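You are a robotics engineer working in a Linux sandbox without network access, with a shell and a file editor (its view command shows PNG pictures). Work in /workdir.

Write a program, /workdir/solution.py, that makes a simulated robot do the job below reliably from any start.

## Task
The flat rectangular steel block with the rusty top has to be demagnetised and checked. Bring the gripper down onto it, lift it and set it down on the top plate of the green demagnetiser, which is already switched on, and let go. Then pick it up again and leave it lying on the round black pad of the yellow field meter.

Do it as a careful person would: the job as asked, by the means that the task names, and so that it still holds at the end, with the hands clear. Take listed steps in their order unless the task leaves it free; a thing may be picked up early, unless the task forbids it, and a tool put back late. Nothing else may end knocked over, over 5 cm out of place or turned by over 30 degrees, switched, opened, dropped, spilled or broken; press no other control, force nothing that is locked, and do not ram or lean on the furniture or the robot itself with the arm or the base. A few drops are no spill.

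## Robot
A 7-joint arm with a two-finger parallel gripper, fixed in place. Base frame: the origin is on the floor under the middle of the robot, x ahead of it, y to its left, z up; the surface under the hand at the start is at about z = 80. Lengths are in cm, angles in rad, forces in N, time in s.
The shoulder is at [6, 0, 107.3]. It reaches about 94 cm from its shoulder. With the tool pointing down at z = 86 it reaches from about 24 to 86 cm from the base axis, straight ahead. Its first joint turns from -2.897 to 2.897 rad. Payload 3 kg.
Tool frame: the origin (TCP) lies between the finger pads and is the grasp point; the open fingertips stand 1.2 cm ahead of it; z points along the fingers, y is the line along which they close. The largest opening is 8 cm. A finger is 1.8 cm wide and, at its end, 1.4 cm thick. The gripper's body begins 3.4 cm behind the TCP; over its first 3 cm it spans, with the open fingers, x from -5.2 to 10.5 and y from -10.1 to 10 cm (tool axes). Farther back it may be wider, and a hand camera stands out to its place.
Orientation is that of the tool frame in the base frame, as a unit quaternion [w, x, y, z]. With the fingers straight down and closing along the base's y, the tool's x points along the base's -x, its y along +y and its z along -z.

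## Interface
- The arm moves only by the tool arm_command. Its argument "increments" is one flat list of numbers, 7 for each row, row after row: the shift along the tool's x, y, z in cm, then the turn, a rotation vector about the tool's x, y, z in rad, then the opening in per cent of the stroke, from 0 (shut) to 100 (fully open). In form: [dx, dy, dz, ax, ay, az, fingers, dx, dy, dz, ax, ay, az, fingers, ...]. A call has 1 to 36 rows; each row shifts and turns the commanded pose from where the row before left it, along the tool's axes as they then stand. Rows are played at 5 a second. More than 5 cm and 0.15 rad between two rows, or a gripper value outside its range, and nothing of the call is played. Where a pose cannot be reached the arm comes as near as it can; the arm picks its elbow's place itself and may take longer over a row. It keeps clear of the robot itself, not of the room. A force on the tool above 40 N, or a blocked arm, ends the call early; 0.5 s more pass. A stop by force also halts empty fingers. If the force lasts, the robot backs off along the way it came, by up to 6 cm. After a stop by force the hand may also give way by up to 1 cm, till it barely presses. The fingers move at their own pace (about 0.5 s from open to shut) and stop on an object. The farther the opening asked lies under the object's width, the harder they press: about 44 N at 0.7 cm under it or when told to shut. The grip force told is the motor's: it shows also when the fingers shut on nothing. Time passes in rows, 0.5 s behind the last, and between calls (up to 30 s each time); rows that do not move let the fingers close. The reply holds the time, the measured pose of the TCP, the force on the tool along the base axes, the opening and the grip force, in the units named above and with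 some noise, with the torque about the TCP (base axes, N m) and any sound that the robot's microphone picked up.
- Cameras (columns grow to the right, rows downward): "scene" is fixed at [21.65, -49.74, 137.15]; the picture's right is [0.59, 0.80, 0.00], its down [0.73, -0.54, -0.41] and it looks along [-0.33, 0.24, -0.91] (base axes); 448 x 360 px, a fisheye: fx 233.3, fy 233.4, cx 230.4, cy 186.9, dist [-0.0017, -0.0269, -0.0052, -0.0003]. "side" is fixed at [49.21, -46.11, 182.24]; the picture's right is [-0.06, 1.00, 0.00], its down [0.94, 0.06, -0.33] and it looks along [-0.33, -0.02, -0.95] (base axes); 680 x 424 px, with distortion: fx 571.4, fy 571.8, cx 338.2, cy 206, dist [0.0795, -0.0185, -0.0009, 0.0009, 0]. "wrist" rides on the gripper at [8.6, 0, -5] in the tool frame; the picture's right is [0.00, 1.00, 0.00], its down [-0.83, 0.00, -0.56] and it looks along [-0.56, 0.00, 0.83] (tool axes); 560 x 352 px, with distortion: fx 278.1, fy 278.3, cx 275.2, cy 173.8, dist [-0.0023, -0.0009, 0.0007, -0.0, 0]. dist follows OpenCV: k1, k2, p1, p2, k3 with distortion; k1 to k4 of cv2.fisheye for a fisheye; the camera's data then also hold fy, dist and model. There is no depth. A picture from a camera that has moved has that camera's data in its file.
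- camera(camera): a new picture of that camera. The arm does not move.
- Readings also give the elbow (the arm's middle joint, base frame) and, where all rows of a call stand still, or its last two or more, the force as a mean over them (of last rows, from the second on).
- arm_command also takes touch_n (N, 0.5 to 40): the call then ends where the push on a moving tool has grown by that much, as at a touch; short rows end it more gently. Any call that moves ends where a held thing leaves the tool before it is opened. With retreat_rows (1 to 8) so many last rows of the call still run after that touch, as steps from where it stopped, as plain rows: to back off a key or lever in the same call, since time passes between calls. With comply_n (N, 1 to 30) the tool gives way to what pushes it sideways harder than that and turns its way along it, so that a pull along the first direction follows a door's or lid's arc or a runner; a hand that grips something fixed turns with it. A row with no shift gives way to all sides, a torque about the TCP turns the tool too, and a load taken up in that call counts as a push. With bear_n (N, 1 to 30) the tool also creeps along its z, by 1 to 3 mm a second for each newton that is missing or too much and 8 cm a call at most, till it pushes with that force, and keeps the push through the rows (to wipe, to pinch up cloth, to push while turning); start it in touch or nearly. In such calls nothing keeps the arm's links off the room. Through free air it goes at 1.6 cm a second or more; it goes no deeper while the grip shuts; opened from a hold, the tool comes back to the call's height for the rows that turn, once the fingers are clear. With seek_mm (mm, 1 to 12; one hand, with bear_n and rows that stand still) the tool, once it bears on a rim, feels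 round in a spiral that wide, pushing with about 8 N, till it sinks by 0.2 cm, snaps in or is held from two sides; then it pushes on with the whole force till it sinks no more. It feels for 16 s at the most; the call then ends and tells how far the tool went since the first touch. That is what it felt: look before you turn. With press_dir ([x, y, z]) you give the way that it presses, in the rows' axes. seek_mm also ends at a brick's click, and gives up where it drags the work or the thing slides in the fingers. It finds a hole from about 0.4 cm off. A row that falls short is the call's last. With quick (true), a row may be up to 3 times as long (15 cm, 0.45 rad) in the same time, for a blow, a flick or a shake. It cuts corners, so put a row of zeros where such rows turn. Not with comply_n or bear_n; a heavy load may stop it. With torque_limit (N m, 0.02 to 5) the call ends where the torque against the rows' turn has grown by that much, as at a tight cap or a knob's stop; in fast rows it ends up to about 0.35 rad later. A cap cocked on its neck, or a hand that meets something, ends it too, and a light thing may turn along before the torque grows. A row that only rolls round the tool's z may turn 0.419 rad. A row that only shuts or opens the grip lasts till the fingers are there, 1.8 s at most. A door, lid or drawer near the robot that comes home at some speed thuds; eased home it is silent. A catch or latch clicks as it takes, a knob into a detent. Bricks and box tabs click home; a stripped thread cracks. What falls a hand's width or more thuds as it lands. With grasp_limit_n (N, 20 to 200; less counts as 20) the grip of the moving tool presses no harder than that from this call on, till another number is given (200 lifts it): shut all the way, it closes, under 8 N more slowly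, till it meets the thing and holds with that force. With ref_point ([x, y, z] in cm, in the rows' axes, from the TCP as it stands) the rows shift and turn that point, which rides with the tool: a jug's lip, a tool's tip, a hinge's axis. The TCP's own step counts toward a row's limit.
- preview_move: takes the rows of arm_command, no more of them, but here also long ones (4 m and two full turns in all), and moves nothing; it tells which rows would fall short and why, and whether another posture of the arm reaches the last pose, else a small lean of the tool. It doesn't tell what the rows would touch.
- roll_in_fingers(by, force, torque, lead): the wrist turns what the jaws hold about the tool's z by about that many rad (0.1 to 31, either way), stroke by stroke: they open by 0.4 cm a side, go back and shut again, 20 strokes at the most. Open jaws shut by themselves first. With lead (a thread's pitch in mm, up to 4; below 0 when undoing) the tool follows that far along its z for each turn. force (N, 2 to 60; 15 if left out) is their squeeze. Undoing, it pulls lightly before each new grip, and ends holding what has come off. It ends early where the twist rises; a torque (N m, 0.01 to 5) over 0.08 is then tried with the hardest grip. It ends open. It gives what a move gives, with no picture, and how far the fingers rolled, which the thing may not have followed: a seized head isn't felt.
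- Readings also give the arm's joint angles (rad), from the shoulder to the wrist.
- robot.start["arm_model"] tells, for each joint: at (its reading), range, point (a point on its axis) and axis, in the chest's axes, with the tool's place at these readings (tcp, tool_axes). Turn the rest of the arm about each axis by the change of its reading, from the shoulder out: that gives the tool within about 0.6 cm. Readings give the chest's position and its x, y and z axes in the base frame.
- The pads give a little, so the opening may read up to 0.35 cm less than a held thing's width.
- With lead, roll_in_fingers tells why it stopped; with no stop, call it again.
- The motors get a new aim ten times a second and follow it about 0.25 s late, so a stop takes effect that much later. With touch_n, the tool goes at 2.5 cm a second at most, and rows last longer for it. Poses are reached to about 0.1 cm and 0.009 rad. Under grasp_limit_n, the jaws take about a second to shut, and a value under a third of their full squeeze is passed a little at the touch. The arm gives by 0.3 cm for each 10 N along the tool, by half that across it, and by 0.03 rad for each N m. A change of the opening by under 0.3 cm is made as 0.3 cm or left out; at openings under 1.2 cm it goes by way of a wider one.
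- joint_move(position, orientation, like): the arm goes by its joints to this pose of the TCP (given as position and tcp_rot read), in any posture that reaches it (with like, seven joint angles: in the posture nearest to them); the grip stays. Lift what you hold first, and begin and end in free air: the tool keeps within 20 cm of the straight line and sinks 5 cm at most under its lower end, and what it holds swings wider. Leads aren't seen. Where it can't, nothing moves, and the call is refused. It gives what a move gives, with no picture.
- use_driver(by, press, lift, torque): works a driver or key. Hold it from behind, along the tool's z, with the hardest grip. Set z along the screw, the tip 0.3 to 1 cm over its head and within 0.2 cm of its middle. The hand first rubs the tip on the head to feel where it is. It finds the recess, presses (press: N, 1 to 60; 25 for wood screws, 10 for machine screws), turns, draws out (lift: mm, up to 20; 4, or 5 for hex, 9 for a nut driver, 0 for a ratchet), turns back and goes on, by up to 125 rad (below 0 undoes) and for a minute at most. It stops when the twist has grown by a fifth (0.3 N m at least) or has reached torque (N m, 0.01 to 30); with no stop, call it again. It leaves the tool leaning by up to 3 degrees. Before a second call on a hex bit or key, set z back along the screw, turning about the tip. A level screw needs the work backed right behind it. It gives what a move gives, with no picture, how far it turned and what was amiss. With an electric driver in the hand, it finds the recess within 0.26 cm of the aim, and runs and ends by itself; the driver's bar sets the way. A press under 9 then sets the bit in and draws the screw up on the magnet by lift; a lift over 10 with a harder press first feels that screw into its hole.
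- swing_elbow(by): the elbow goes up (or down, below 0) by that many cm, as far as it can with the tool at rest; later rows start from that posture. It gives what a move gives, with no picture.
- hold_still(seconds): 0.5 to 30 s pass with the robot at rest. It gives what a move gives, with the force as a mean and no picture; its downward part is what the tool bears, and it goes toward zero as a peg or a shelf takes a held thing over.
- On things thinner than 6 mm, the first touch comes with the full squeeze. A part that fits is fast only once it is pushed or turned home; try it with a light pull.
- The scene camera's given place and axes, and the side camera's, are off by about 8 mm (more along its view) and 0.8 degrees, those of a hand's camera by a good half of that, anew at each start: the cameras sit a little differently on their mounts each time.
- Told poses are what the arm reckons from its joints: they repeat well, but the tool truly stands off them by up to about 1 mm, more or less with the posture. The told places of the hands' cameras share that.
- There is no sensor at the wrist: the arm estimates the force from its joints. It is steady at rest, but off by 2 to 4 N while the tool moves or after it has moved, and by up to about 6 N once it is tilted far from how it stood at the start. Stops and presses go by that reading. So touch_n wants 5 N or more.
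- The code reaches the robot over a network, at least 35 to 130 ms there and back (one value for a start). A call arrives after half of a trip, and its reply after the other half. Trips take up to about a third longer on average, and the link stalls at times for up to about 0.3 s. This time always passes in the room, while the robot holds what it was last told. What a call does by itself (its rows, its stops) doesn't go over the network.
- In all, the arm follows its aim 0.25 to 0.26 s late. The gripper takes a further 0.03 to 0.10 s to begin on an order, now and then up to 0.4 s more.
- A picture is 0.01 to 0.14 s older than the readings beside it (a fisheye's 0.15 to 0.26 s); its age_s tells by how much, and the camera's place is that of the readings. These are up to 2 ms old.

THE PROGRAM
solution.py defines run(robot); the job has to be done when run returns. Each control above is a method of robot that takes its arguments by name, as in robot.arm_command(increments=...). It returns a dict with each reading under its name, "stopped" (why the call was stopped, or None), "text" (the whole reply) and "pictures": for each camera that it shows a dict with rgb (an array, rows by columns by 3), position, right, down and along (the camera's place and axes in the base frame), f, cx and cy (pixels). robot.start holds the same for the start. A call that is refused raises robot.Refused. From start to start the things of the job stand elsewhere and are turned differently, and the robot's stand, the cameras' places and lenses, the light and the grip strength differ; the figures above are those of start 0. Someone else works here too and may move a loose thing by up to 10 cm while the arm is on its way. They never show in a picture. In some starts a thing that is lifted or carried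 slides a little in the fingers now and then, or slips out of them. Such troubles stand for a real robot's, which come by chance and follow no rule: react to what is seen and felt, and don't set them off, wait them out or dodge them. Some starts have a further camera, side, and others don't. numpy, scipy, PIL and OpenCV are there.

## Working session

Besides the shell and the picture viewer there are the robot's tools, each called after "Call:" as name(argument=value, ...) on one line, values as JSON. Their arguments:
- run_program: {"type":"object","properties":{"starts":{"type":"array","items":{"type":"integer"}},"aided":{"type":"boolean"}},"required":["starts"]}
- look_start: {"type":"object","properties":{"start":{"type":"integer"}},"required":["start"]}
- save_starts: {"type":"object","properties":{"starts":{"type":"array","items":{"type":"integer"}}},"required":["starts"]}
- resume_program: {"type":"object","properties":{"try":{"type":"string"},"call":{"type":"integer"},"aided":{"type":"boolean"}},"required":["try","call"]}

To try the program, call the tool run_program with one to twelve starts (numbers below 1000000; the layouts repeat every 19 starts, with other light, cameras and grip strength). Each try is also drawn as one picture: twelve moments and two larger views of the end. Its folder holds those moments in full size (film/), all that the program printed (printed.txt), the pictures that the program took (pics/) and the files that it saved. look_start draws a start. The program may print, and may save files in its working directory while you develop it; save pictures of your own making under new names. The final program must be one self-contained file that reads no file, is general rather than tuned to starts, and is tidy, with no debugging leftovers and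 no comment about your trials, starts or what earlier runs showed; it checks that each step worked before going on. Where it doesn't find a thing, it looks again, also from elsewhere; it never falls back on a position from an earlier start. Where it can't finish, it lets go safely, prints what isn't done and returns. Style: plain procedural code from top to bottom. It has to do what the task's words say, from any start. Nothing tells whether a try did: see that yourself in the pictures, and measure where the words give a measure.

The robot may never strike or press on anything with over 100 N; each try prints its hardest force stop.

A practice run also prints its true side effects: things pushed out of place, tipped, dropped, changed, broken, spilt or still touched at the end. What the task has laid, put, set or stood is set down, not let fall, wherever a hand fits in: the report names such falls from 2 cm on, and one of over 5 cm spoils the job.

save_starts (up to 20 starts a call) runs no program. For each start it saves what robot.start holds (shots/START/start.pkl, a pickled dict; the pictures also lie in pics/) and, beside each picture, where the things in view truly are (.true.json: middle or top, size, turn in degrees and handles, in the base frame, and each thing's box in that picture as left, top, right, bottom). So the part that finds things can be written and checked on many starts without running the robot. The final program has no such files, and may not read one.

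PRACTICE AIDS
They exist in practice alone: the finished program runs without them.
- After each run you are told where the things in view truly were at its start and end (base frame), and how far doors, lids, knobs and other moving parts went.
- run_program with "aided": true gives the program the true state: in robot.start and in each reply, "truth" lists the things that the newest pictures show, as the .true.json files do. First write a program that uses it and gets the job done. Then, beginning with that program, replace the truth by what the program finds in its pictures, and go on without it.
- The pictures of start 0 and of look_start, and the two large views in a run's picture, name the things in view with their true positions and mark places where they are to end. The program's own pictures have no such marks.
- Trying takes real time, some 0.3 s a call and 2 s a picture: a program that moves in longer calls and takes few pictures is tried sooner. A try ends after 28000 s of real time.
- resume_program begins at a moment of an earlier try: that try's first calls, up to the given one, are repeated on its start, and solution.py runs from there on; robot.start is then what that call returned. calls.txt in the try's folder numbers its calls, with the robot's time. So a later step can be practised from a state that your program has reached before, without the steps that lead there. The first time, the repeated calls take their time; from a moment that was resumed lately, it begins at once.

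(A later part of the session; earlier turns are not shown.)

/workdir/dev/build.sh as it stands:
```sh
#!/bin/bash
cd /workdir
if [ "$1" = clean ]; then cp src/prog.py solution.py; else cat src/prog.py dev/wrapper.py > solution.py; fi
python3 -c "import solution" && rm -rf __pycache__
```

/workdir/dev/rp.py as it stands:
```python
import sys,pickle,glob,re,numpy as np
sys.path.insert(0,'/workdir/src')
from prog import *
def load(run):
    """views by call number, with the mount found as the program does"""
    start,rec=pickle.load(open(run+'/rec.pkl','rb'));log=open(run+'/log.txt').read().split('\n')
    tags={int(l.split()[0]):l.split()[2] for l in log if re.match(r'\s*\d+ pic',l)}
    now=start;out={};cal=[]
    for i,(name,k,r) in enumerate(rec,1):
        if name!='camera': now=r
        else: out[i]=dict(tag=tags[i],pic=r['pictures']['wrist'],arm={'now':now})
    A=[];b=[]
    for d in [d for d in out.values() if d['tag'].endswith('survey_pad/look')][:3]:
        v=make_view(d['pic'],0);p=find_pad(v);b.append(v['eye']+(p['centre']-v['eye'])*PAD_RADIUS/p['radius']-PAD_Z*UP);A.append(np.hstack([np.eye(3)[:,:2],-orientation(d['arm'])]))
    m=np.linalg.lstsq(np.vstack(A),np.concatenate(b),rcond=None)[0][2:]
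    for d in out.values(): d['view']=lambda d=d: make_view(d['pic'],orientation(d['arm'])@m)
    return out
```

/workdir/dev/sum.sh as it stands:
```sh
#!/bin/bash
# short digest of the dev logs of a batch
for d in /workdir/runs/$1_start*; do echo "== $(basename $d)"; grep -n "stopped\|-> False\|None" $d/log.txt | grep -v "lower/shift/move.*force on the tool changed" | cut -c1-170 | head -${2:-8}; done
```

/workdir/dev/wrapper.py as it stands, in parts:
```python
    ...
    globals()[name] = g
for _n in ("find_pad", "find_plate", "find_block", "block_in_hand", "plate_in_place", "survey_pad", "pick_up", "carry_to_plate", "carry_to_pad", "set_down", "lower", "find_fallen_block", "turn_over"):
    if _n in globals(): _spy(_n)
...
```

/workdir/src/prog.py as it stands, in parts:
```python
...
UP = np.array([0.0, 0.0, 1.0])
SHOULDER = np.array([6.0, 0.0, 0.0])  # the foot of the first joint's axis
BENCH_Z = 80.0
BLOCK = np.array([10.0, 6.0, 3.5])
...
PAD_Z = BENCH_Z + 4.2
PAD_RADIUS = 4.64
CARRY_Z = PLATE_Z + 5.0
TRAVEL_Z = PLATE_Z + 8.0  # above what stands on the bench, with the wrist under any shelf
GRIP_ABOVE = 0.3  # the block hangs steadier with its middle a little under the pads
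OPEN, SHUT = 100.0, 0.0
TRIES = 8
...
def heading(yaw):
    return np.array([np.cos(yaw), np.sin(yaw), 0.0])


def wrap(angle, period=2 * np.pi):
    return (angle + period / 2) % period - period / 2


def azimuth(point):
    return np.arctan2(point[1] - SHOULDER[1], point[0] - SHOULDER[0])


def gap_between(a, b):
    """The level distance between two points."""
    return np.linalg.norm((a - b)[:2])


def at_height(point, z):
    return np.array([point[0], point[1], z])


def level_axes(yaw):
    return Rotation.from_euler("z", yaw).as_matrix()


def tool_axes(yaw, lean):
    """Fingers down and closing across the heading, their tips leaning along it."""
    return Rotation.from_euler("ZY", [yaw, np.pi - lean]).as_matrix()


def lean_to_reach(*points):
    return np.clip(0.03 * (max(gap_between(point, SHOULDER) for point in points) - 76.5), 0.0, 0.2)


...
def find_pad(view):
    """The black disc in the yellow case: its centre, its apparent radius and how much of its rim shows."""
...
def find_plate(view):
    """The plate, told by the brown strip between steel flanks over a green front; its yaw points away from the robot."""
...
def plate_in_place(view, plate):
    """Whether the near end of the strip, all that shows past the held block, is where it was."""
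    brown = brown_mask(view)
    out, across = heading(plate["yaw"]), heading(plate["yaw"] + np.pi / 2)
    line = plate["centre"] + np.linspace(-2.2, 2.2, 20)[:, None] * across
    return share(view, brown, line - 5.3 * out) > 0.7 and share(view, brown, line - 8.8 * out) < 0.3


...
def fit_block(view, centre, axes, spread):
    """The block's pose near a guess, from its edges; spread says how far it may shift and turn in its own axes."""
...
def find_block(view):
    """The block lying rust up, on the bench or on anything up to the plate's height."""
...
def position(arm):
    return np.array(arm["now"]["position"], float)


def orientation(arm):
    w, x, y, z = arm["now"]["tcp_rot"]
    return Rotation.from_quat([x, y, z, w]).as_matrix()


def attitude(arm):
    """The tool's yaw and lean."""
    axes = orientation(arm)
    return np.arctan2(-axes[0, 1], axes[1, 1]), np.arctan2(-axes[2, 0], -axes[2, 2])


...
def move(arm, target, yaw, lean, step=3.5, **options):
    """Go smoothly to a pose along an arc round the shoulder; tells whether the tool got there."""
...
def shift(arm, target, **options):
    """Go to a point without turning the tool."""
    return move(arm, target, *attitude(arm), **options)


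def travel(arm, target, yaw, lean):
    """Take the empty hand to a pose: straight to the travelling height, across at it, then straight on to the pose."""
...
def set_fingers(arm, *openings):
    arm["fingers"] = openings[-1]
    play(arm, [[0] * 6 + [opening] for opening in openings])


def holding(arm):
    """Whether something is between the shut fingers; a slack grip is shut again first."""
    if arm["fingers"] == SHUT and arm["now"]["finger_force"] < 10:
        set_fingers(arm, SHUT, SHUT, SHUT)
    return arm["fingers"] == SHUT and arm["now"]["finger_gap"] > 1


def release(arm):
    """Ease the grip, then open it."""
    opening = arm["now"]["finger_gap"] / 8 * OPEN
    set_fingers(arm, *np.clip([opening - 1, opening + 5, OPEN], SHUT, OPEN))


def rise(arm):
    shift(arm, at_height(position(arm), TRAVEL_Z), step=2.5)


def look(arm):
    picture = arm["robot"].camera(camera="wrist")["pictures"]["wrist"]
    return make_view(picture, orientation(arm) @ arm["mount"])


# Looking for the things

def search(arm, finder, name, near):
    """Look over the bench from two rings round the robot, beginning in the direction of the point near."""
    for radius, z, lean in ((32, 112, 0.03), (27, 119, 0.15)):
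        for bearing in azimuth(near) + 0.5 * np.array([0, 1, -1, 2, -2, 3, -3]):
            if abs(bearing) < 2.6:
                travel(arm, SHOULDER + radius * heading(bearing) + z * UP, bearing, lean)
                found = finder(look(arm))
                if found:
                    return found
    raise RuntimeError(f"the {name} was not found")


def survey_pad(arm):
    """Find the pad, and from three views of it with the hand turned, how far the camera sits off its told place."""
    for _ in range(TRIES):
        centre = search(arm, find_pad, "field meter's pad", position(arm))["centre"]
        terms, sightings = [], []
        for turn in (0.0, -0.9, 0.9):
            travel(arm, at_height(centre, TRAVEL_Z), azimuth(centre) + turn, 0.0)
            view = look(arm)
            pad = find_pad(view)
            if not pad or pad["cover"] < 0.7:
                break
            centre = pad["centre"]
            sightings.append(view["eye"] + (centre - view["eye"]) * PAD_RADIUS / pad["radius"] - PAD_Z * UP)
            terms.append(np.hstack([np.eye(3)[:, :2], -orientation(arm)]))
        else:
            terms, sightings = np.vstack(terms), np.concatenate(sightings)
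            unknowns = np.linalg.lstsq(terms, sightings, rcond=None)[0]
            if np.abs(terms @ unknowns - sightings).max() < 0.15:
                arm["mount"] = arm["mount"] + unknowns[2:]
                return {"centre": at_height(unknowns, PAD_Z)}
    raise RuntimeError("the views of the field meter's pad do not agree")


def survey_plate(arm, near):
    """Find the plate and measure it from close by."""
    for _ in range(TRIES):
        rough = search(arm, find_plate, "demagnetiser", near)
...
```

View /workdir/dev/a.png

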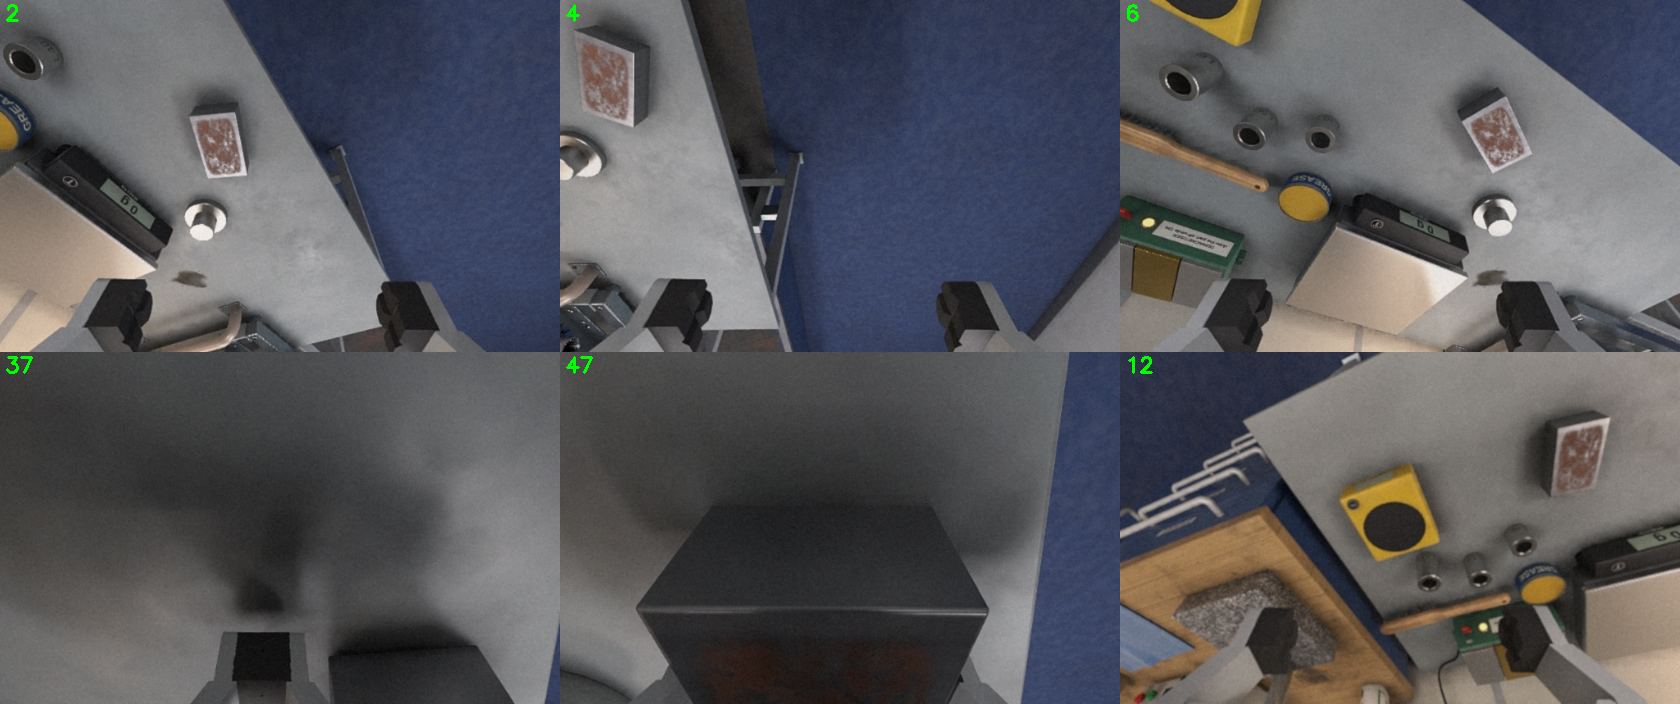

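```bash
cd /workdir/src && cp prog.py ../dev/prog_v1.py && python3 - <<'E'
s=open('prog.py').read()
s=s[:s.index("# Looking for the things")]+'''# Looking for the things

def search(arm, finders, near):
    """Look over the bench from two rings round the robot until each finder has found its thing.

    The search spreads from the direction of the point near, and later from the things found so far.
    """
    found = {}
    for radius, z, lean in ((32, 112, 0.03), (27, 119, 0.15)):
        bearings = [bearing for bearing in azimuth(near) + 0.5 * np.arange(-4, 5) if abs(bearing) < 2.6]
        while bearings and len(found) < len(finders):
            focus = azimuth(np.mean([thing["centre"] for thing in found.values()] or [near], axis=0))
            bearing = bearings.pop(np.argmin(np.abs(np.array(bearings) - focus)))
            travel(arm, SHOULDER + radius * heading(bearing) + z * UP, bearing, lean)
            view = look(arm)
            for name, finder in finders.items():
                thing = found.get(name) or finder(view)
                if thing:
                    found[name] = thing
    if len(found) < len(finders):
        raise RuntimeError("found no " + " and no ".join(name for name in finders if name not in found))
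    return found


def measure_pad(arm, centre):
    """The pad from close by. Three views with the hand turned also tell how far the camera sits off its told place."""
    for _ in range(3):
        terms, sightings = [], []
        for turn in (0.0, -0.9, 0.9):
            travel(arm, at_height(centre, TRAVEL_Z), azimuth(centre) + turn, 0.0)
            view = look(arm)
            pad = find_pad(view)
            if not pad or pad["cover"] < 0.7:
                break
            centre = pad["centre"]
            sightings.append(view["eye"] + (centre - view["eye"]) * PAD_RADIUS / pad["radius"] - PAD_Z * UP)
            terms.append(np.hstack([np.eye(3)[:, :2], -orientation(arm)]))
        else:
            terms, sightings = np.vstack(terms), np.concatenate(sightings)
            unknowns = np.linalg.lstsq(terms, sightings, rcond=None)[0]
            if np.abs(terms @ unknowns - sightings).max() < 0.15:
                arm["mount"] = arm["mount"] + unknowns[2:]
                return {"centre": at_height(unknowns, PAD_Z)}
        centre = search(arm, {"pad": find_pad}, centre)["pad"]["centre"]
    raise RuntimeError("the views of the pad do not agree")


def measure_plate(arm, rough):
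    """The plate from close by."""
    for _ in range(3):
        for back in (9.0, 13.0):
            travel(arm, at_height(rough["centre"] - back * heading(rough["yaw"]), TRAVEL_Z), rough["yaw"], 0.16)
            plate = find_plate(look(arm))
            if plate:
                return plate
        rough = search(arm, {"plate": find_plate}, rough["centre"])["plate"]
    raise RuntimeError("the plate does not show from close by")


def spot_block(arm):
    """Look for the block under the hand, then from farther back, then from all round."""
    here = position(arm)
    block = find_block(look(arm))
    for back in (6.0, 16.0):
        if not block and gap_between(here, SHOULDER) - back > 28:
            stand = at_height(here - back * heading(azimuth(here)), TRAVEL_Z)
            travel(arm, stand, azimuth(here), lean_to_reach(stand))
            block = find_block(look(arm))
    return block or search(arm, {"block": find_block}, here)["block"]


def hover_over(arm, block, goal, other_way):
    """Bring the open fingers over the block, following it until two looks in a row agree.

    Gives the block as last seen, and the yaw and lean at which to grip it so that the goal is within reach.
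    """
    for _ in range(TRIES):
        centre = block["centre"]
        roll = wrap(block["yaw"] - azimuth(centre), np.pi)
        if other_way and roll < 0.35 and lean_to_reach(centre) == 0:
            roll += np.pi
        yaw, lean = azimuth(centre) + roll, lean_to_reach(centre, goal["centre"])
        back = -tool_axes(yaw, lean)[:, 2]
        hover = centre + 7 * back
        if gap_between(position(arm), hover) > 3 or abs(wrap(attitude(arm)[0] - yaw)) > 0.3:
            travel(arm, hover + max(TRAVEL_Z - hover[2], 0) * back, yaw, lean)
        else:
            move(arm, hover, yaw, lean)
        block = spot_block(arm)
        turned = wrap(block["yaw"] - yaw, np.pi)
        if np.linalg.norm(position(arm) - hover) < 0.7 and np.linalg.norm(block["centre"] - centre) < 0.5 and abs(turned) < 0.06:
            return block, yaw + turned, lean
    raise RuntimeError("the hand could not be brought over the block")


def block_in_hand(arm):
    """The held block's pose as the camera sees it."""
    centre, axes = position(arm) - GRIP_ABOVE * UP, level_axes(attitude(arm)[0])
    return fit_block(look(arm), centre, axes, [0.6, 0.1, 0.5, 0, 0.12, 0.01])


# Handling the block

def grip(arm, block, yaw, lean):
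    """Go down round the block and shut the fingers; tells whether they hold it across its middle."""
    target = block["centre"] + GRIP_ABOVE * UP
    move(arm, target, yaw, lean, step=0.7, touch_n=8)
    if position(arm)[2] > target[2] + 1.4:
        return False
    for _ in range(3):
        set_fingers(arm, SHUT, SHUT, SHUT)
        if abs(arm["now"]["finger_gap"] - BLOCK[1]) > 0.5:
            break
        off_middle = (block_in_hand(arm)["centre"] - position(arm)) @ heading(yaw)
        if abs(off_middle) < 0.6:
            return True
        release(arm)
        shift(arm, position(arm) + off_middle * heading(yaw), step=0.5, touch_n=8)
    release(arm)
    return False


def pick_up(arm, block, goal):
    """Grip the block and lift it; tells whether it hangs in the fingers."""
    for other_way in (False, False, True, False, True):
        block, yaw, lean = hover_over(arm, block, goal, other_way)
        if grip(arm, block, yaw, lean):
            arm["taken_from"] = (position(arm), yaw, lean)
            return carry(arm, at_height(position(arm), max(CARRY_Z, position(arm)[2] + 2.5)), yaw, step=1.5)
        rise(arm)
        block = spot_block(arm)
    raise RuntimeError("the block could not be gripped")


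def carry(arm, target, yaw, step=2.5):
    """Take the block to a point; tells whether it got there. If not, the hand ends open and clear."""
    arrived = move(arm, target, yaw, arm["taken_from"][2], step)
    if arrived and holding(arm):
        return True
    let_go(arm)
    return False


def lower(arm, z):
    """Lower the block until something bears it, no farther than onto height z; tells whether that was felt."""
    shift(arm, at_height(position(arm), z + 1.2), step=0.25, touch_n=10)
    return bool(arm["now"]["stopped"]) and holding(arm)


def let_go(arm):
    """Put the block, if it is still held, back where it was taken from, and leave the hand open and clear."""
    if holding(arm) and arm["taken_from"]:
        point, yaw, lean = arm["taken_from"]
        shift(arm, at_height(position(arm), CARRY_Z), step=2.5)
        for target in (at_height(point, CARRY_Z), point + 2 * UP):
            if holding(arm):
                move(arm, target, yaw, lean, step=2.5)
        if holding(arm):
            lower(arm, BENCH_Z)
    release(arm)
    rise(arm)


def above(arm, goal):
    """The place for the tool that has the block, however it has slid in the fingers, just over the goal's middle."""
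    held = block_in_hand(arm)
    depth = np.abs(held["axes"][2]) @ BLOCK / 2
    return goal["centre"] + position(arm) - held["centre"] + (depth + 2.5) * UP


def in_front_of(plate):
    return at_height(plate["centre"] - 20 * heading(plate["yaw"]), CARRY_Z)


def carry_to_plate(arm, plate):
    """Bring the block over the plate from its front, and see that the plate is still there."""
    if gap_between(position(arm), plate["centre"]) > 20 and not carry(arm, in_front_of(plate), plate["yaw"]):
        return False
    if not carry(arm, above(arm, plate), plate["yaw"]):
        return False
    if plate_in_place(look(arm), plate):
        return True
    let_go(arm)
    plate.update(measure_plate(arm, plate))
    return False


def carry_to_pad(arm, plate, pad):
    """Draw the block off the plate and bring it over the pad, which is looked at again on the way.

    The block comes to lie across the meter, well away from the key in its corner.
    """
    if gap_between(position(arm), plate["centre"]) < 20 and not carry(arm, in_front_of(plate), plate["yaw"]):
        return False
    yaw = plate["yaw"] + np.pi / 2
    for ahead in (2.0, 2.0, 8.0, -4.0):
        if not carry(arm, at_height(pad["centre"] + ahead * heading(yaw), CARRY_Z), yaw):
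            return False
        seen = find_pad(look(arm))
        if seen:
            moved = gap_between(seen["centre"], pad["centre"])
            pad.update(seen)
            if moved < 0.5:
                return carry(arm, above(arm, pad), yaw)
    let_go(arm)
    pad.update(measure_pad(arm, pad["centre"]))
    return False


def set_down(arm, goal):
    """Set the block down and let go; tells whether it was borne at the goal's height."""
    z = goal["centre"][2]
    if not lower(arm, z) or position(arm)[2] > z + BLOCK[2] + 1.2:
        let_go(arm)
        return False
    release(arm)
    rise(arm)
    return True


def lies_on(block, goal, leeway):
    underside = block["centre"] - BLOCK[2] / 2 * UP
    return gap_between(underside, goal["centre"]) < leeway and abs(underside[2] - goal["centre"][2]) < 1


# The job

def do_job(arm, steps):
    """Do the steps, striking each off once it is seen to have worked. After a slip or a miss the step begins again."""
    rough = search(arm, {"pad": find_pad, "plate": find_plate, "block": find_block}, position(arm))
    pad = measure_pad(arm, rough["pad"]["centre"])
    plate = measure_plate(arm, rough["plate"])
    travel(arm, at_height(in_front_of(plate), TRAVEL_Z), plate["yaw"], 0.0)
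    block = rough["block"]

    for _ in range(TRIES):
        placed = pick_up(arm, block, plate) and carry_to_plate(arm, plate) and set_down(arm, plate)
        block = spot_block(arm)
        if placed and lies_on(block, plate, 2.5):
            break
    else:
        raise RuntimeError("every try at the demagnetiser failed")
    print("Done:", steps.pop(0))

    for _ in range(TRIES):
        placed = pick_up(arm, block, pad) and carry_to_pad(arm, plate, pad) and set_down(arm, pad)
        block = spot_block(arm)
        if placed and lies_on(block, find_pad(look(arm)) or pad, 1.5):
            break
    else:
        raise RuntimeError("every try at the field meter failed")
    shift(arm, position(arm) + 8 * UP)
    print("Done:", steps.pop(0))


def run(robot):
    arm = {"robot": robot, "now": robot.start, "fingers": OPEN,
           "mount": np.zeros(3),  # how far the wrist camera sits off its told place, in the tool's axes
           "taken_from": None}  # the tool's point, yaw and lean at the last grip
    steps = ["set the block on the demagnetiser and let go", "leave the block on the field meter's pad"]
    try:
        do_job(arm, steps)
    except (RuntimeError, robot.Refused) as trouble:
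        print(f"Stopped: {trouble}. Not done: {'; '.join(steps)}.")
        if arm["fingers"] == SHUT:
            let_go(arm)
        elif position(arm)[2] < TRAVEL_Z - 1:
            rise(arm)
'''
open('prog.py','w').write(s)
E
cd /workdir && sed -i 's/"survey_pad"/"measure_pad", "grip"/' dev/wrapper.py && sed -i "s/endswith('survey_pad\/look')/endswith('_pad\/look') and 'carry' not in d['tag']/" dev/rp.py && sed -i 's/grep -v "lower/grep -v "find_pad -> None\\|find_plate -> None\\|lower/' dev/sum.sh && dev/build.sh
```

```text
(no output)
```

Call:
run_program(starts=[31,124,125,127,128,129,130,131,132,133])

```text
start 31: the program ran to its end; ended at 41 s after 28 calls; force stops 0; side effects: none; picture: runs/009_start31/film.png
truly, at the start (base frame, cm): flat steel block middle [41.1, 32.5, 81.7], turned -97.0 degrees; demagnetiser plate top [87.5, 3.0, 88.5], turned -90.0 degrees; field meter pad top [41.5, 0.0, 84.2], turned -90.0 degrees; field meter on key middle [35.4, -3.8, 84.1], slid to -0.0 (shut 0.0, open 0.2); field meter middle [40.5, 0.0, 82.1], turned -90.0 degrees; gauge zero button middle [53.1, -35.2, 109.3], slid to -0.0 (shut 0.0, open 0.4); steel bush middle [53.0, 1.5, 83.0], turned -84.0 degrees; gauge on button middle [53.1, -38.8, 109.3], slid to -0.0 (shut 0.0, open 0.4); gauge probe middle [56.5, -37.0, 105.5], slid to 0.0 (shut 0.0, open 10.5); gauge lever middle [51.0, -42.4, 115.7], turned to 0.0 degrees (shut 0.0, open 70.0); steel bush middle [56.5, 9.5, 82.5], turned -92.0 degrees; wire brush middle [65.5, 0.0, 82.0], turned -88.0 degrees; height gauge middle [59.0, -37.0, 104.7], turned -90.0 degrees; steel bush middle [53.0, 17.5, 82.0], turned -100.0 degrees
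truly, at the end (base frame, cm): flat steel block middle [41.1, 32.5, 81.7], turned -97.0 degrees; demagnetiser plate top [87.5, 3.0, 88.5], turned -90.0 degrees; field meter pad top [41.5, 0.0, 84.2], turned -90.0 degrees; field meter on key middle [35.4, -3.8, 84.1], slid to -0.0 (shut 0.0, open 0.2); field meter middle [40.5, 0.0, 82.1], turned -90.0 degrees; steel bush middle [53.0, 1.5, 83.0], turned -84.0 degrees; steel bush middle [56.5, 9.5, 82.5], turned -92.0 degrees; steel bush middle [53.0, 17.5, 82.0], turned -100.0 degrees; gauge zero button middle [53.1, -35.2, 109.3], slid to -0.0 (shut 0.0, open 0.4); wire brush middle [65.5, 0.0, 82.0], turned -88.0 degrees; gauge on button middle [53.1, -38.8, 109.3], slid to -0.0 (shut 0.0, open 0.4); gauge probe middle [56.5, -37.0, 105.5], slid to 0.0 (shut 0.0, open 10.5); gauge lever middle [51.0, -42.4, 115.7], turned to 0.0 degrees (shut 0.0, open 70.0)
truly, parts that move: field meter on key slides from 0 (shut) to 2 (open) mm: -0 at the start, -0 to -0 on the way, -0 at the end; gauge zero button slides from 0 (shut) to 4 (open) mm: -0 at the start, -0 to -0 on the way, -0 at the end; gauge on button slides from 0 (shut) to 4 (open) mm: -0 at the start, -0 to -0 on the way, -0 at the end; gauge probe slides from 0 (shut) to 105 (open) mm: 0 at the start, 0 to 0 on the way, 0 at the end; gauge lever turns from 0 (shut) to 70 (open) degrees: 0 at the start, 0 to 0 on the way, 0 at the end; tare key slides from 0 (shut) to 2 (open) mm: -0 at the start, -0 to -0 on the way, -0 at the end; demagnetiser switch turns from -22 (shut) to 22 (open) degrees: 22 at the start, 22 to 22 on the way, 22 at the end
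Stopped: the views of the pad do not agree. Not done: set the block on the demagnetiser and let go; leave the block on the field meter's pad.

start 124: the program ran to its end; ended at 134 s after 78 calls; force stops 0; side effects: none; picture: runs/009_start124/film.png
truly, at the start (base frame, cm): flat steel block middle [46.6, 51.6, 81.7], turned -9.0 degrees; demagnetiser plate top [82.5, -2.0, 88.5], turned -90.0 degrees; field meter pad top [45.0, 12.1, 84.2], turned -90.0 degrees; field meter on key middle [38.9, 8.3, 84.1], slid to -0.0 (shut 0.0, open 0.2); field meter middle [44.0, 12.1, 82.1], turned -90.0 degrees; steel bush middle [56.5, 13.6, 83.0], turned -84.0 degrees; steel bush middle [60.0, 21.6, 82.5], turned -92.0 degrees; steel bush middle [56.5, 29.6, 82.0], turned -100.0 degrees; wire brush middle [69.0, 12.1, 82.0], turned -88.0 degrees
truly, at the end (base frame, cm): flat steel block middle [45.1, 12.0, 85.9], turned 90.0 degrees; demagnetiser plate top [82.5, -2.0, 88.5], turned -90.0 degrees; field meter pad top [45.1, 12.1, 84.2], turned -90.0 degrees; field meter on key middle [39.0, 8.3, 84.1], slid to -0.0 (shut 0.0, open 0.2); field meter middle [44.1, 12.1, 82.1], turned -90.0 degrees; steel bush middle [56.5, 13.6, 83.0], turned -84.0 degrees; steel bush middle [60.0, 21.6, 82.5], turned -92.0 degrees; steel bush middle [56.5, 29.6, 82.0], turned -100.0 degrees; wire brush middle [69.0, 12.1, 82.0], turned -88.0 degrees; grease tin middle [69.0, 31.6, 81.7], turned -90.0 degrees; demagnetiser switch middle [73.9, -9.4, 84.4], turned to 22.0 degrees (shut -22.0, open 22.0); tare key middle [65.3, 42.9, 85.0], slid to -0.0 (shut 0.0, open 0.2)
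truly, parts that move: field meter on key slides from 0 (shut) to 2 (open) mm: -0 at the start, -0 to -0 on the way, -0 at the end; gauge zero button slides from 0 (shut) to 4 (open) mm: -0 at the start, -0 to -0 on the way, -0 at the end; gauge probe slides from 0 (shut) to 105 (open) mm: 0 at the start, 0 to 0 on the way, 0 at the end; gauge on button slides from 0 (shut) to 4 (open) mm: -0 at the start, -0 to -0 on the way, -0 at the end; gauge lever turns from 0 (shut) to 70 (open) degrees: 0 at the start, 0 to 0 on the way, 0 at the end; demagnetiser switch turns from -22 (shut) to 22 (open) degrees: 22 at the start, 22 to 22 on the way, 22 at the end; tare key slides from 0 (shut) to 2 (open) mm: -0 at the start, -0 to -0 on the way, -0 at the end; spray bottle trigger turns from 0 (shut) to 20 (open) degrees: -0 at the start, -0 to -0 on the way, -0 at the end
Done: set the block on the demagnetiser and let go
Done: leave the block on the field meter's pad

start 125: the program ran to its end; ended at 87 s after 45 calls; force stops 0; side effects: none; picture: runs/009_start125/film.png
truly, at the start (base frame, cm): flat steel block middle [43.1, 27.2, 81.7], turned 90.0 degrees; demagnetiser plate top [87.5, -2.0, 88.5], turned -90.0 degrees; field meter pad top [50.0, 11.1, 84.2], turned -90.0 degrees; field meter middle [49.0, 11.1, 82.1], turned -90.0 degrees; steel bush middle [61.5, 12.6, 83.0], turned -84.0 degrees; steel bush middle [65.0, 20.6, 82.5], turned -92.0 degrees; wire brush middle [74.0, 11.1, 82.0], turned -88.0 degrees; steel bush middle [61.5, 28.6, 82.0], turned -100.0 degrees; demagnetiser switch middle [78.9, -9.4, 84.4], turned to 22.0 degrees (shut -22.0, open 22.0); grease tin middle [74.0, 30.6, 81.7], turned -90.0 degrees
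truly, at the end (base frame, cm): flat steel block middle [49.8, 11.0, 85.9], turned 90.0 degrees; demagnetiser plate top [87.5, -2.0, 88.5], turned -90.0 degrees; field meter pad top [50.0, 11.1, 84.2], turned -90.0 degrees; field meter on key middle [43.9, 7.3, 84.1], slid to -0.0 (shut 0.0, open 0.2); field meter middle [49.1, 11.1, 82.1], turned -90.0 degrees; steel bush middle [61.5, 12.6, 83.0], turned -84.0 degrees; steel bush middle [65.0, 20.6, 82.5], turned -92.0 degrees; steel bush middle [61.5, 28.6, 82.0], turned -100.0 degrees; wire brush middle [74.0, 11.1, 82.0], turned -88.0 degrees; grease tin middle [74.0, 30.6, 81.7], turned -90.0 degrees; demagnetiser switch middle [78.9, -9.4, 84.4], turned to 22.0 degrees (shut -22.0, open 22.0); tare key middle [70.3, 41.9, 85.0], slid to -0.0 (shut 0.0, open 0.2)
truly, parts that move: demagnetiser switch turns from -22 (shut) to 22 (open) degrees: 22 at the start, 22 to 22 on the way, 22 at the end; field meter on key slides from 0 (shut) to 2 (open) mm: -0 at the start, -0 to -0 on the way, -0 at the end; tare key slides from 0 (shut) to 2 (open) mm: -0 at the start, -0 to -0 on the way, -0 at the end; spray bottle trigger turns from 0 (shut) to 20 (open) degrees: -0 at the start, -0 to -0 on the way, -0 at the end; bench light switch turns from -22 (shut) to 22 (open) degrees: -22 at the start, -22 to -22 on the way, -22 at the end; gauge probe slides from 0 (shut) to 105 (open) mm: 0 at the start, 0 to 0 on the way, 0 at the end; gauge zero button slides from 0 (shut) to 4 (open) mm: -0 at the start, -0 to -0 on the way, -0 at the end
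Done: set the block on the demagnetiser and let go
Done: leave the block on the field meter's pad

start 127: the program ran to its end; ended at 87 s after 47 calls; force stops 0; side effects: none; picture: runs/009_start127/film.png
truly, at the start (base frame, cm): flat steel block middle [27.5, 43.6, 81.7], turned -58.0 degrees; demagnetiser plate top [66.8, 56.9, 88.5], turned -45.0 degrees; field meter pad top [47.3, 23.4, 84.2], turned -45.0 degrees; flanged stub middle [20.8, 66.2, 82.2], turned -45.0 degrees; tare key middle [39.9, 59.6, 85.0], slid to -0.0 (shut 0.0, open 0.2); steel bush middle [43.0, 43.9, 82.0], turned -55.0 degrees
truly, at the end (base frame, cm): flat steel block middle [47.3, 23.4, 85.9], turned -45.0 degrees; demagnetiser plate top [66.8, 56.9, 88.5], turned -45.0 degrees; field meter pad top [47.3, 23.4, 84.2], turned -45.0 degrees; field meter on key middle [45.7, 16.4, 84.1], slid to -0.0 (shut 0.0, open 0.2); field meter middle [46.6, 22.8, 82.1], turned -45.0 degrees; steel bush middle [54.4, 32.6, 83.0], turned -39.0 degrees; steel bush middle [51.2, 40.7, 82.5], turned -47.0 degrees; gauge zero button middle [69.5, 5.6, 109.3], slid to -0.0 (shut 0.0, open 0.4); gauge probe middle [73.2, 6.7, 105.5], slid to 0.0 (shut 0.0, open 10.5); steel bush middle [43.0, 43.9, 82.0], turned -55.0 degrees; gauge on button middle [72.1, 3.1, 109.3], slid to -0.0 (shut 0.0, open 0.4); wire brush middle [64.3, 40.4, 82.0], turned -43.0 degrees; height gauge middle [74.9, 8.5, 104.7], turned -45.0 degrees; demagnetiser switch middle [66.0, 45.7, 84.4], turned to 22.0 degrees (shut -22.0, open 22.0); gauge lever middle [73.1, -0.9, 115.7], turned to 0.0 degrees (shut 0.0, open 70.0); grease tin middle [50.5, 54.2, 81.7], turned -45.0 degrees
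truly, parts that move: tare key slides from 0 (shut) to 2 (open) mm: -0 at the start, -0 to -0 on the way, -0 at the end; field meter on key slides from 0 (shut) to 2 (open) mm: -0 at the start, -0 to -0 on the way, -0 at the end; gauge zero button slides from 0 (shut) to 4 (open) mm: -0 at the start, -0 to -0 on the way, -0 at the end; gauge probe slides from 0 (shut) to 105 (open) mm: 0 at the start, 0 to 0 on the way, 0 at the end; demagnetiser switch turns from -22 (shut) to 22 (open) degrees: 22 at the start, 22 to 22 on the way, 22 at the end; gauge on button slides from 0 (shut) to 4 (open) mm: -0 at the start, -0 to -0 on the way, -0 at the end; spray bottle trigger turns from 0 (shut) to 20 (open) degrees: -0 at the start, -0 to -0 on the way, -0 at the end; bench light switch turns from -22 (shut) to 22 (open) degrees: -22 at the start, -22 to -22 on the way, -22 at the end
Done: set the block on the demagnetiser and let go
Done: leave the block on the field meter's pad

start 128: the program ran to its end; ended at 91 s after 50 calls; force stops 0; side effects: none; picture: runs/009_start128/film.png
truly, at the start (base frame, cm): flat steel block middle [39.3, 40.5, 81.7], turned -49.0 degrees; demagnetiser plate top [82.5, -2.0, 88.5], turned -90.0 degrees; field meter pad top [45.0, -9.5, 84.2], turned -90.0 degrees; steel bush middle [56.5, 8.0, 82.0], turned -100.0 degrees; steel bush middle [60.0, 0.0, 82.5], turned -92.0 degrees; field meter middle [44.0, -9.5, 82.1], turned -90.0 degrees; steel bush middle [56.5, -8.0, 83.0], turned -84.0 degrees; field meter on key middle [38.9, -13.3, 84.1], slid to -0.0 (shut 0.0, open 0.2); tare key middle [65.3, 21.3, 85.0], slid to -0.0 (shut 0.0, open 0.2); grease tin middle [69.0, 10.0, 81.7], turned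 -90.0 degrees
truly, at the end (base frame, cm): flat steel block middle [45.2, -9.6, 85.9], turned -90.0 degrees; demagnetiser plate top [82.5, -2.0, 88.5], turned -90.0 degrees; field meter pad top [45.0, -9.5, 84.2], turned -90.0 degrees; field meter on key middle [38.9, -13.3, 84.1], slid to -0.0 (shut 0.0, open 0.2); field meter middle [44.0, -9.5, 82.1], turned -90.0 degrees; steel bush middle [56.5, -8.0, 83.0], turned -84.0 degrees; steel bush middle [60.0, 0.0, 82.5], turned -92.0 degrees; steel bush middle [56.5, 8.0, 82.0], turned -100.0 degrees; gauge zero button middle [48.1, -40.2, 109.3], slid to -0.0 (shut 0.0, open 0.4); wire brush middle [69.0, -9.5, 82.0], turned -88.0 degrees; gauge probe middle [51.5, -42.0, 105.5], slid to 0.0 (shut 0.0, open 10.5); gauge on button middle [48.1, -43.8, 109.3], slid to -0.0 (shut 0.0, open 0.4); demagnetiser switch middle [73.9, -9.4, 84.4], turned to 22.0 degrees (shut -22.0, open 22.0); height gauge middle [54.0, -42.0, 104.7], turned -90.0 degrees; grease tin middle [69.0, 10.0, 81.7], turned -90.0 degrees; gauge lever middle [46.0, -47.4, 115.7], turned to 0.0 degrees (shut 0.0, open 70.0)
truly, parts that move: field meter on key slides from 0 (shut) to 2 (open) mm: -0 at the start, -0 to -0 on the way, -0 at the end; tare key slides from 0 (shut) to 2 (open) mm: -0 at the start, -0 to -0 on the way, -0 at the end; demagnetiser switch turns from -22 (shut) to 22 (open) degrees: 22 at the start, 22 to 22 on the way, 22 at the end; gauge zero button slides from 0 (shut) to 4 (open) mm: -0 at the start, -0 to -0 on the way, -0 at the end; gauge probe slides from 0 (shut) to 105 (open) mm: 0 at the start, 0 to 0 on the way, 0 at the end; gauge on button slides from 0 (shut) to 4 (open) mm: -0 at the start, -0 to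 -0 on the way, -0 at the end; spray bottle trigger turns from 0 (shut) to 20 (open) degrees: -0 at the start, -0 to -0 on the way, -0 at the end; bench light switch turns from -22 (shut) to 22 (open) degrees: -22 at the start, -22 to -22 on the way, -22 at the end
Done: set the block on the demagnetiser and let go
Done: leave the block on the field meter's pad

start 129: the program ran to its end; ended at 89 s after 49 calls; force stops 0; side effects: none; picture: runs/009_start129/film.png
truly, at the start (base frame, cm): flat steel block middle [29.3, 53.7, 81.7], turned -128.0 degrees; demagnetiser plate top [82.5, -2.0, 88.5], turned -90.0 degrees; field meter pad top [45.0, 10.4, 84.2], turned -90.0 degrees; steel bush middle [56.5, 27.9, 82.0], turned -100.0 degrees; tare key middle [65.3, 41.2, 85.0], slid to -0.0 (shut 0.0, open 0.2); steel bush middle [60.0, 19.9, 82.5], turned -92.0 degrees; field meter middle [44.0, 10.4, 82.1], turned -90.0 degrees; steel bush middle [56.5, 11.9, 83.0], turned -84.0 degrees; field meter on key middle [38.9, 6.6, 84.1], slid to -0.0 (shut 0.0, open 0.2); grease tin middle [69.0, 29.9, 81.7], turned -90.0 degrees; flanged stub middle [56.5, 59.4, 82.2], turned -90.0 degrees
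truly, at the end (base frame, cm): flat steel block middle [45.0, 10.3, 85.9], turned -91.0 degrees; demagnetiser plate top [82.5, -2.0, 88.5], turned -90.0 degrees; field meter pad top [45.0, 10.4, 84.2], turned -90.0 degrees; field meter on key middle [38.9, 6.6, 84.1], slid to -0.0 (shut 0.0, open 0.2); field meter middle [44.0, 10.4, 82.1], turned -90.0 degrees; steel bush middle [56.5, 11.9, 83.0], turned -84.0 degrees; steel bush middle [60.0, 19.9, 82.5], turned -92.0 degrees; steel bush middle [56.5, 27.9, 82.0], turned -100.0 degrees; wire brush middle [69.0, 10.4, 82.0], turned -88.0 degrees; grease tin middle [69.0, 29.9, 81.7], turned -90.0 degrees; demagnetiser switch middle [73.9, -9.4, 84.4], turned to 22.0 degrees (shut -22.0, open 22.0); tare key middle [65.3, 41.2, 85.0], slid to -0.0 (shut 0.0, open 0.2)
truly, parts that move: tare key slides from 0 (shut) to 2 (open) mm: -0 at the start, -0 to -0 on the way, -0 at the end; field meter on key slides from 0 (shut) to 2 (open) mm: -0 at the start, -0 to -0 on the way, -0 at the end; demagnetiser switch turns from -22 (shut) to 22 (open) degrees: 22 at the start, 22 to 22 on the way, 22 at the end; spray bottle trigger turns from 0 (shut) to 20 (open) degrees: -0 at the start, -0 to -0 on the way, -0 at the end; gauge probe slides from 0 (shut) to 105 (open) mm: 0 at the start, 0 to 0 on the way, 0 at the end
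Done: set the block on the demagnetiser and let go
Done: leave the block on the field meter's pad

start 130: the program ran to its end; ended at 86 s after 45 calls; force stops 0; side effects: none; picture: runs/009_start130/film.png
truly, at the start (base frame, cm): flat steel block middle [33.6, 52.5, 81.7], turned 92.0 degrees; demagnetiser plate top [77.5, -7.0, 88.5], turned -90.0 degrees; field meter pad top [40.0, 8.4, 84.2], turned -90.0 degrees; field meter middle [39.0, 8.4, 82.1], turned -90.0 degrees; field meter on key middle [33.9, 4.6, 84.1], slid to -0.0 (shut 0.0, open 0.2); steel bush middle [51.5, 9.9, 83.0], turned -84.0 degrees; steel bush middle [55.0, 17.9, 82.5], turned -92.0 degrees; steel bush middle [51.5, 25.9, 82.0], turned -100.0 degrees; wire brush middle [64.0, 8.4, 82.0], turned -88.0 degrees; grease tin middle [64.0, 27.9, 81.7], turned -90.0 degrees; tare key middle [60.3, 39.2, 85.0], slid to -0.0 (shut 0.0, open 0.2); demagnetiser switch middle [68.9, -14.4, 84.4], turned to 22.0 degrees (shut -22.0, open 22.0)
truly, at the end (base frame, cm): flat steel block middle [40.0, 8.4, 85.9], turned 90.0 degrees; demagnetiser plate top [77.5, -7.0, 88.5], turned -90.0 degrees; field meter pad top [40.0, 8.4, 84.2], turned -90.0 degrees; field meter on key middle [33.9, 4.6, 84.1], slid to -0.0 (shut 0.0, open 0.2); field meter middle [39.0, 8.4, 82.1], turned -90.0 degrees; steel bush middle [51.5, 9.9, 83.0], turned -84.0 degrees; steel bush middle [55.0, 17.9, 82.5], turned -92.0 degrees; steel bush middle [51.5, 25.9, 82.0], turned -100.0 degrees; wire brush middle [64.0, 8.4, 82.0], turned -88.0 degrees; grease tin middle [64.0, 27.9, 81.7], turned -90.0 degrees; tare key middle [60.3, 39.2, 85.0], slid to -0.0 (shut 0.0, open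 0.2); demagnetiser switch middle [68.9, -14.4, 84.4], turned to 22.0 degrees (shut -22.0, open 22.0)
truly, parts that move: field meter on key slides from 0 (shut) to 2 (open) mm: -0 at the start, -0 to -0 on the way, -0 at the end; tare key slides from 0 (shut) to 2 (open) mm: -0 at the start, -0 to -0 on the way, -0 at the end; demagnetiser switch turns from -22 (shut) to 22 (open) degrees: 22 at the start, 22 to 22 on the way, 22 at the end
Done: set the block on the demagnetiser and let go
Done: leave the block on the field meter's pad

start 131: the program ran to its end; ended at 192 s after 105 calls; force stops 0; side effects: none; picture: runs/009_start131/film.png
truly, at the start (base frame, cm): flat steel block middle [43.0, 55.5, 81.7], turned -97.0 degrees; demagnetiser plate top [87.5, 3.0, 88.5], turned -90.0 degrees; field meter pad top [50.0, 9.9, 84.2], turned -90.0 degrees; field meter on key middle [43.9, 6.1, 84.1], slid to -0.0 (shut 0.0, open 0.2); field meter middle [49.0, 9.9, 82.1], turned -90.0 degrees; steel bush middle [61.5, 11.4, 83.0], turned -84.0 degrees; steel bush middle [65.0, 19.4, 82.5], turned -92.0 degrees; wire brush middle [74.0, 9.9, 82.0], turned -88.0 degrees; steel bush middle [61.5, 27.4, 82.0], turned -100.0 degrees; demagnetiser switch middle [78.9, -4.4, 84.4], turned to 22.0 degrees (shut -22.0, open 22.0); bath cleaner bottle middle [84.0, -7.0, 140.9], turned -90.0 degrees
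truly, at the end (base frame, cm): flat steel block middle [50.0, 9.9, 85.9], turned -89.0 degrees; demagnetiser plate top [87.5, 3.0, 88.5], turned -90.0 degrees; field meter pad top [50.0, 9.9, 84.2], turned -90.0 degrees; field meter on key middle [43.9, 6.1, 84.1], slid to -0.0 (shut 0.0, open 0.2); field meter middle [49.1, 9.9, 82.1], turned -90.0 degrees; steel bush middle [61.5, 11.4, 83.0], turned -84.0 degrees; steel bush middle [65.0, 19.4, 82.5], turned -92.0 degrees; steel bush middle [61.5, 27.4, 82.0], turned -100.0 degrees; wire brush middle [76.8, 10.1, 82.0], turned -83.0 degrees; demagnetiser switch middle [78.9, -4.4, 84.4], turned to 22.0 degrees (shut -22.0, open 22.0); grease tin middle [74.0, 29.4, 81.7], turned -90.0 degrees; tare key middle [70.3, 40.7, 85.0], slid to -0.0 (shut 0.0, open 0.2)
truly, parts that move: field meter on key slides from 0 (shut) to 2 (open) mm: -0 at the start, -0 to -0 on the way, -0 at the end; demagnetiser switch turns from -22 (shut) to 22 (open) degrees: 22 at the start, 22 to 22 on the way, 22 at the end; tare key slides from 0 (shut) to 2 (open) mm: -0 at the start, -0 to -0 on the way, -0 at the end
Done: set the block on the demagnetiser and let go
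Done: leave the block on the field meter's pad

start 132: the program ran to its end; ended at 62 s after 38 calls; force stops 0; side effects: none; picture: runs/009_start132/film.png
truly, at the start (base frame, cm): flat steel block middle [32.8, 51.8, 81.7], turned 18.0 degrees; demagnetiser plate top [82.5, -2.0, 88.5], turned -90.0 degrees; field meter pad top [45.0, 13.3, 84.2], turned -90.0 degrees; gauge zero button middle [48.1, -40.2, 109.3], slid to -0.0 (shut 0.0, open 0.4); gauge probe middle [51.5, -42.0, 105.5], slid to 0.0 (shut 0.0, open 10.5); gauge on button middle [48.1, -43.8, 109.3], slid to -0.0 (shut 0.0, open 0.4); field meter on key middle [38.9, 9.5, 84.1], slid to -0.0 (shut 0.0, open 0.2); height gauge middle [54.0, -42.0, 104.7], turned -90.0 degrees; gauge lever middle [46.0, -47.4, 115.7], turned to 0.0 degrees (shut 0.0, open 70.0); field meter middle [44.0, 13.3, 82.1], turned -90.0 degrees; steel bush middle [56.5, 14.8, 83.0], turned -84.0 degrees; demagnetiser switch middle [73.9, -9.4, 84.4], turned to 22.0 degrees (shut -22.0, open 22.0)
truly, at the end (base frame, cm): flat steel block middle [32.8, 51.8, 81.7], turned 18.0 degrees; demagnetiser plate top [82.5, -2.0, 88.5], turned -90.0 degrees; field meter pad top [45.0, 13.3, 84.2], turned -90.0 degrees; field meter on key middle [38.9, 9.5, 84.1], slid to -0.0 (shut 0.0, open 0.2); field meter middle [44.0, 13.3, 82.1], turned -90.0 degrees; steel bush middle [56.5, 14.8, 83.0], turned -84.0 degrees; steel bush middle [60.0, 22.8, 82.5], turned -92.0 degrees; steel bush middle [56.5, 30.8, 82.0], turned -100.0 degrees; wire brush middle [69.0, 13.3, 82.0], turned -88.0 degrees
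truly, parts that move: gauge zero button slides from 0 (shut) to 4 (open) mm: -0 at the start, -0 to -0 on the way, -0 at the end; gauge probe slides from 0 (shut) to 105 (open) mm: 0 at the start, 0 to 0 on the way, 0 at the end; gauge on button slides from 0 (shut) to 4 (open) mm: -0 at the start, -0 to -0 on the way, -0 at the end; field meter on key slides from 0 (shut) to 2 (open) mm: -0 at the start, -0 to -0 on the way, -0 at the end; gauge lever turns from 0 (shut) to 70 (open) degrees: 0 at the start, 0 to 0 on the way, 0 at the end; demagnetiser switch turns from -22 (shut) to 22 (open) degrees: 22 at the start, 22 to 22 on the way, 22 at the end; tare key slides from 0 (shut) to 2 (open) mm: -0 at the start, -0 to -0 on the way, -0 at the end
Stopped: the views of the pad do not agree. Not done: set the block on the demagnetiser and let go; leave the block on the field meter's pad.

start 133: the program ran to its end; ended at 87 s after 47 calls; force stops 0; side effects: none; picture: runs/009_start133/film.png
truly, at the start (base frame, cm): flat steel block middle [38.6, -44.5, 81.7], turned 80.0 degrees; demagnetiser plate top [-2.0, -82.5, 88.5], turned -180.0 degrees; field meter pad top [6.8, -45.0, 84.2], turned 180.0 degrees
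truly, at the end (base frame, cm): flat steel block middle [6.8, -45.0, 85.9], turned -180.0 degrees; demagnetiser plate top [-2.0, -82.5, 88.5], turned -180.0 degrees; field meter pad top [6.8, -45.0, 84.2], turned -180.0 degrees; field meter on key middle [3.0, -38.9, 84.1], slid to -0.0 (shut 0.0, open 0.2); field meter middle [6.8, -44.1, 82.1], turned -180.0 degrees; steel bush middle [8.3, -56.5, 83.0], turned -174.0 degrees; steel bush middle [16.3, -60.0, 82.5], turned 178.0 degrees; steel bush middle [24.3, -56.5, 82.0], turned 170.0 degrees; wire brush middle [6.8, -69.0, 82.0], turned -178.0 degrees; grease tin middle [26.3, -69.0, 81.7], turned -180.0 degrees; demagnetiser switch middle [-9.4, -73.9, 84.4], turned to 22.0 degrees (shut -22.0, open 22.0); tare key middle [37.6, -65.3, 85.0], slid to -0.0 (shut 0.0, open 0.2)
truly, parts that move: field meter on key slides from 0 (shut) to 2 (open) mm: -0 at the start, -0 to -0 on the way, -0 at the end; tare key slides from 0 (shut) to 2 (open) mm: -0 at the start, -0 to -0 on the way, -0 at the end; demagnetiser switch turns from -22 (shut) to 22 (open) degrees: 22 at the start, 22 to 22 on the way, 22 at the end; spray bottle trigger turns from 0 (shut) to 20 (open) degrees: -0 at the start, -0 to -0 on the way, -0 at the end; bench light switch turns from -22 (shut) to 22 (open) degrees: -22 at the start, -22 to -22 on the way, -22 at the end
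Done: set the block on the demagnetiser and let go
Done: leave the block on the field meter's pad
```

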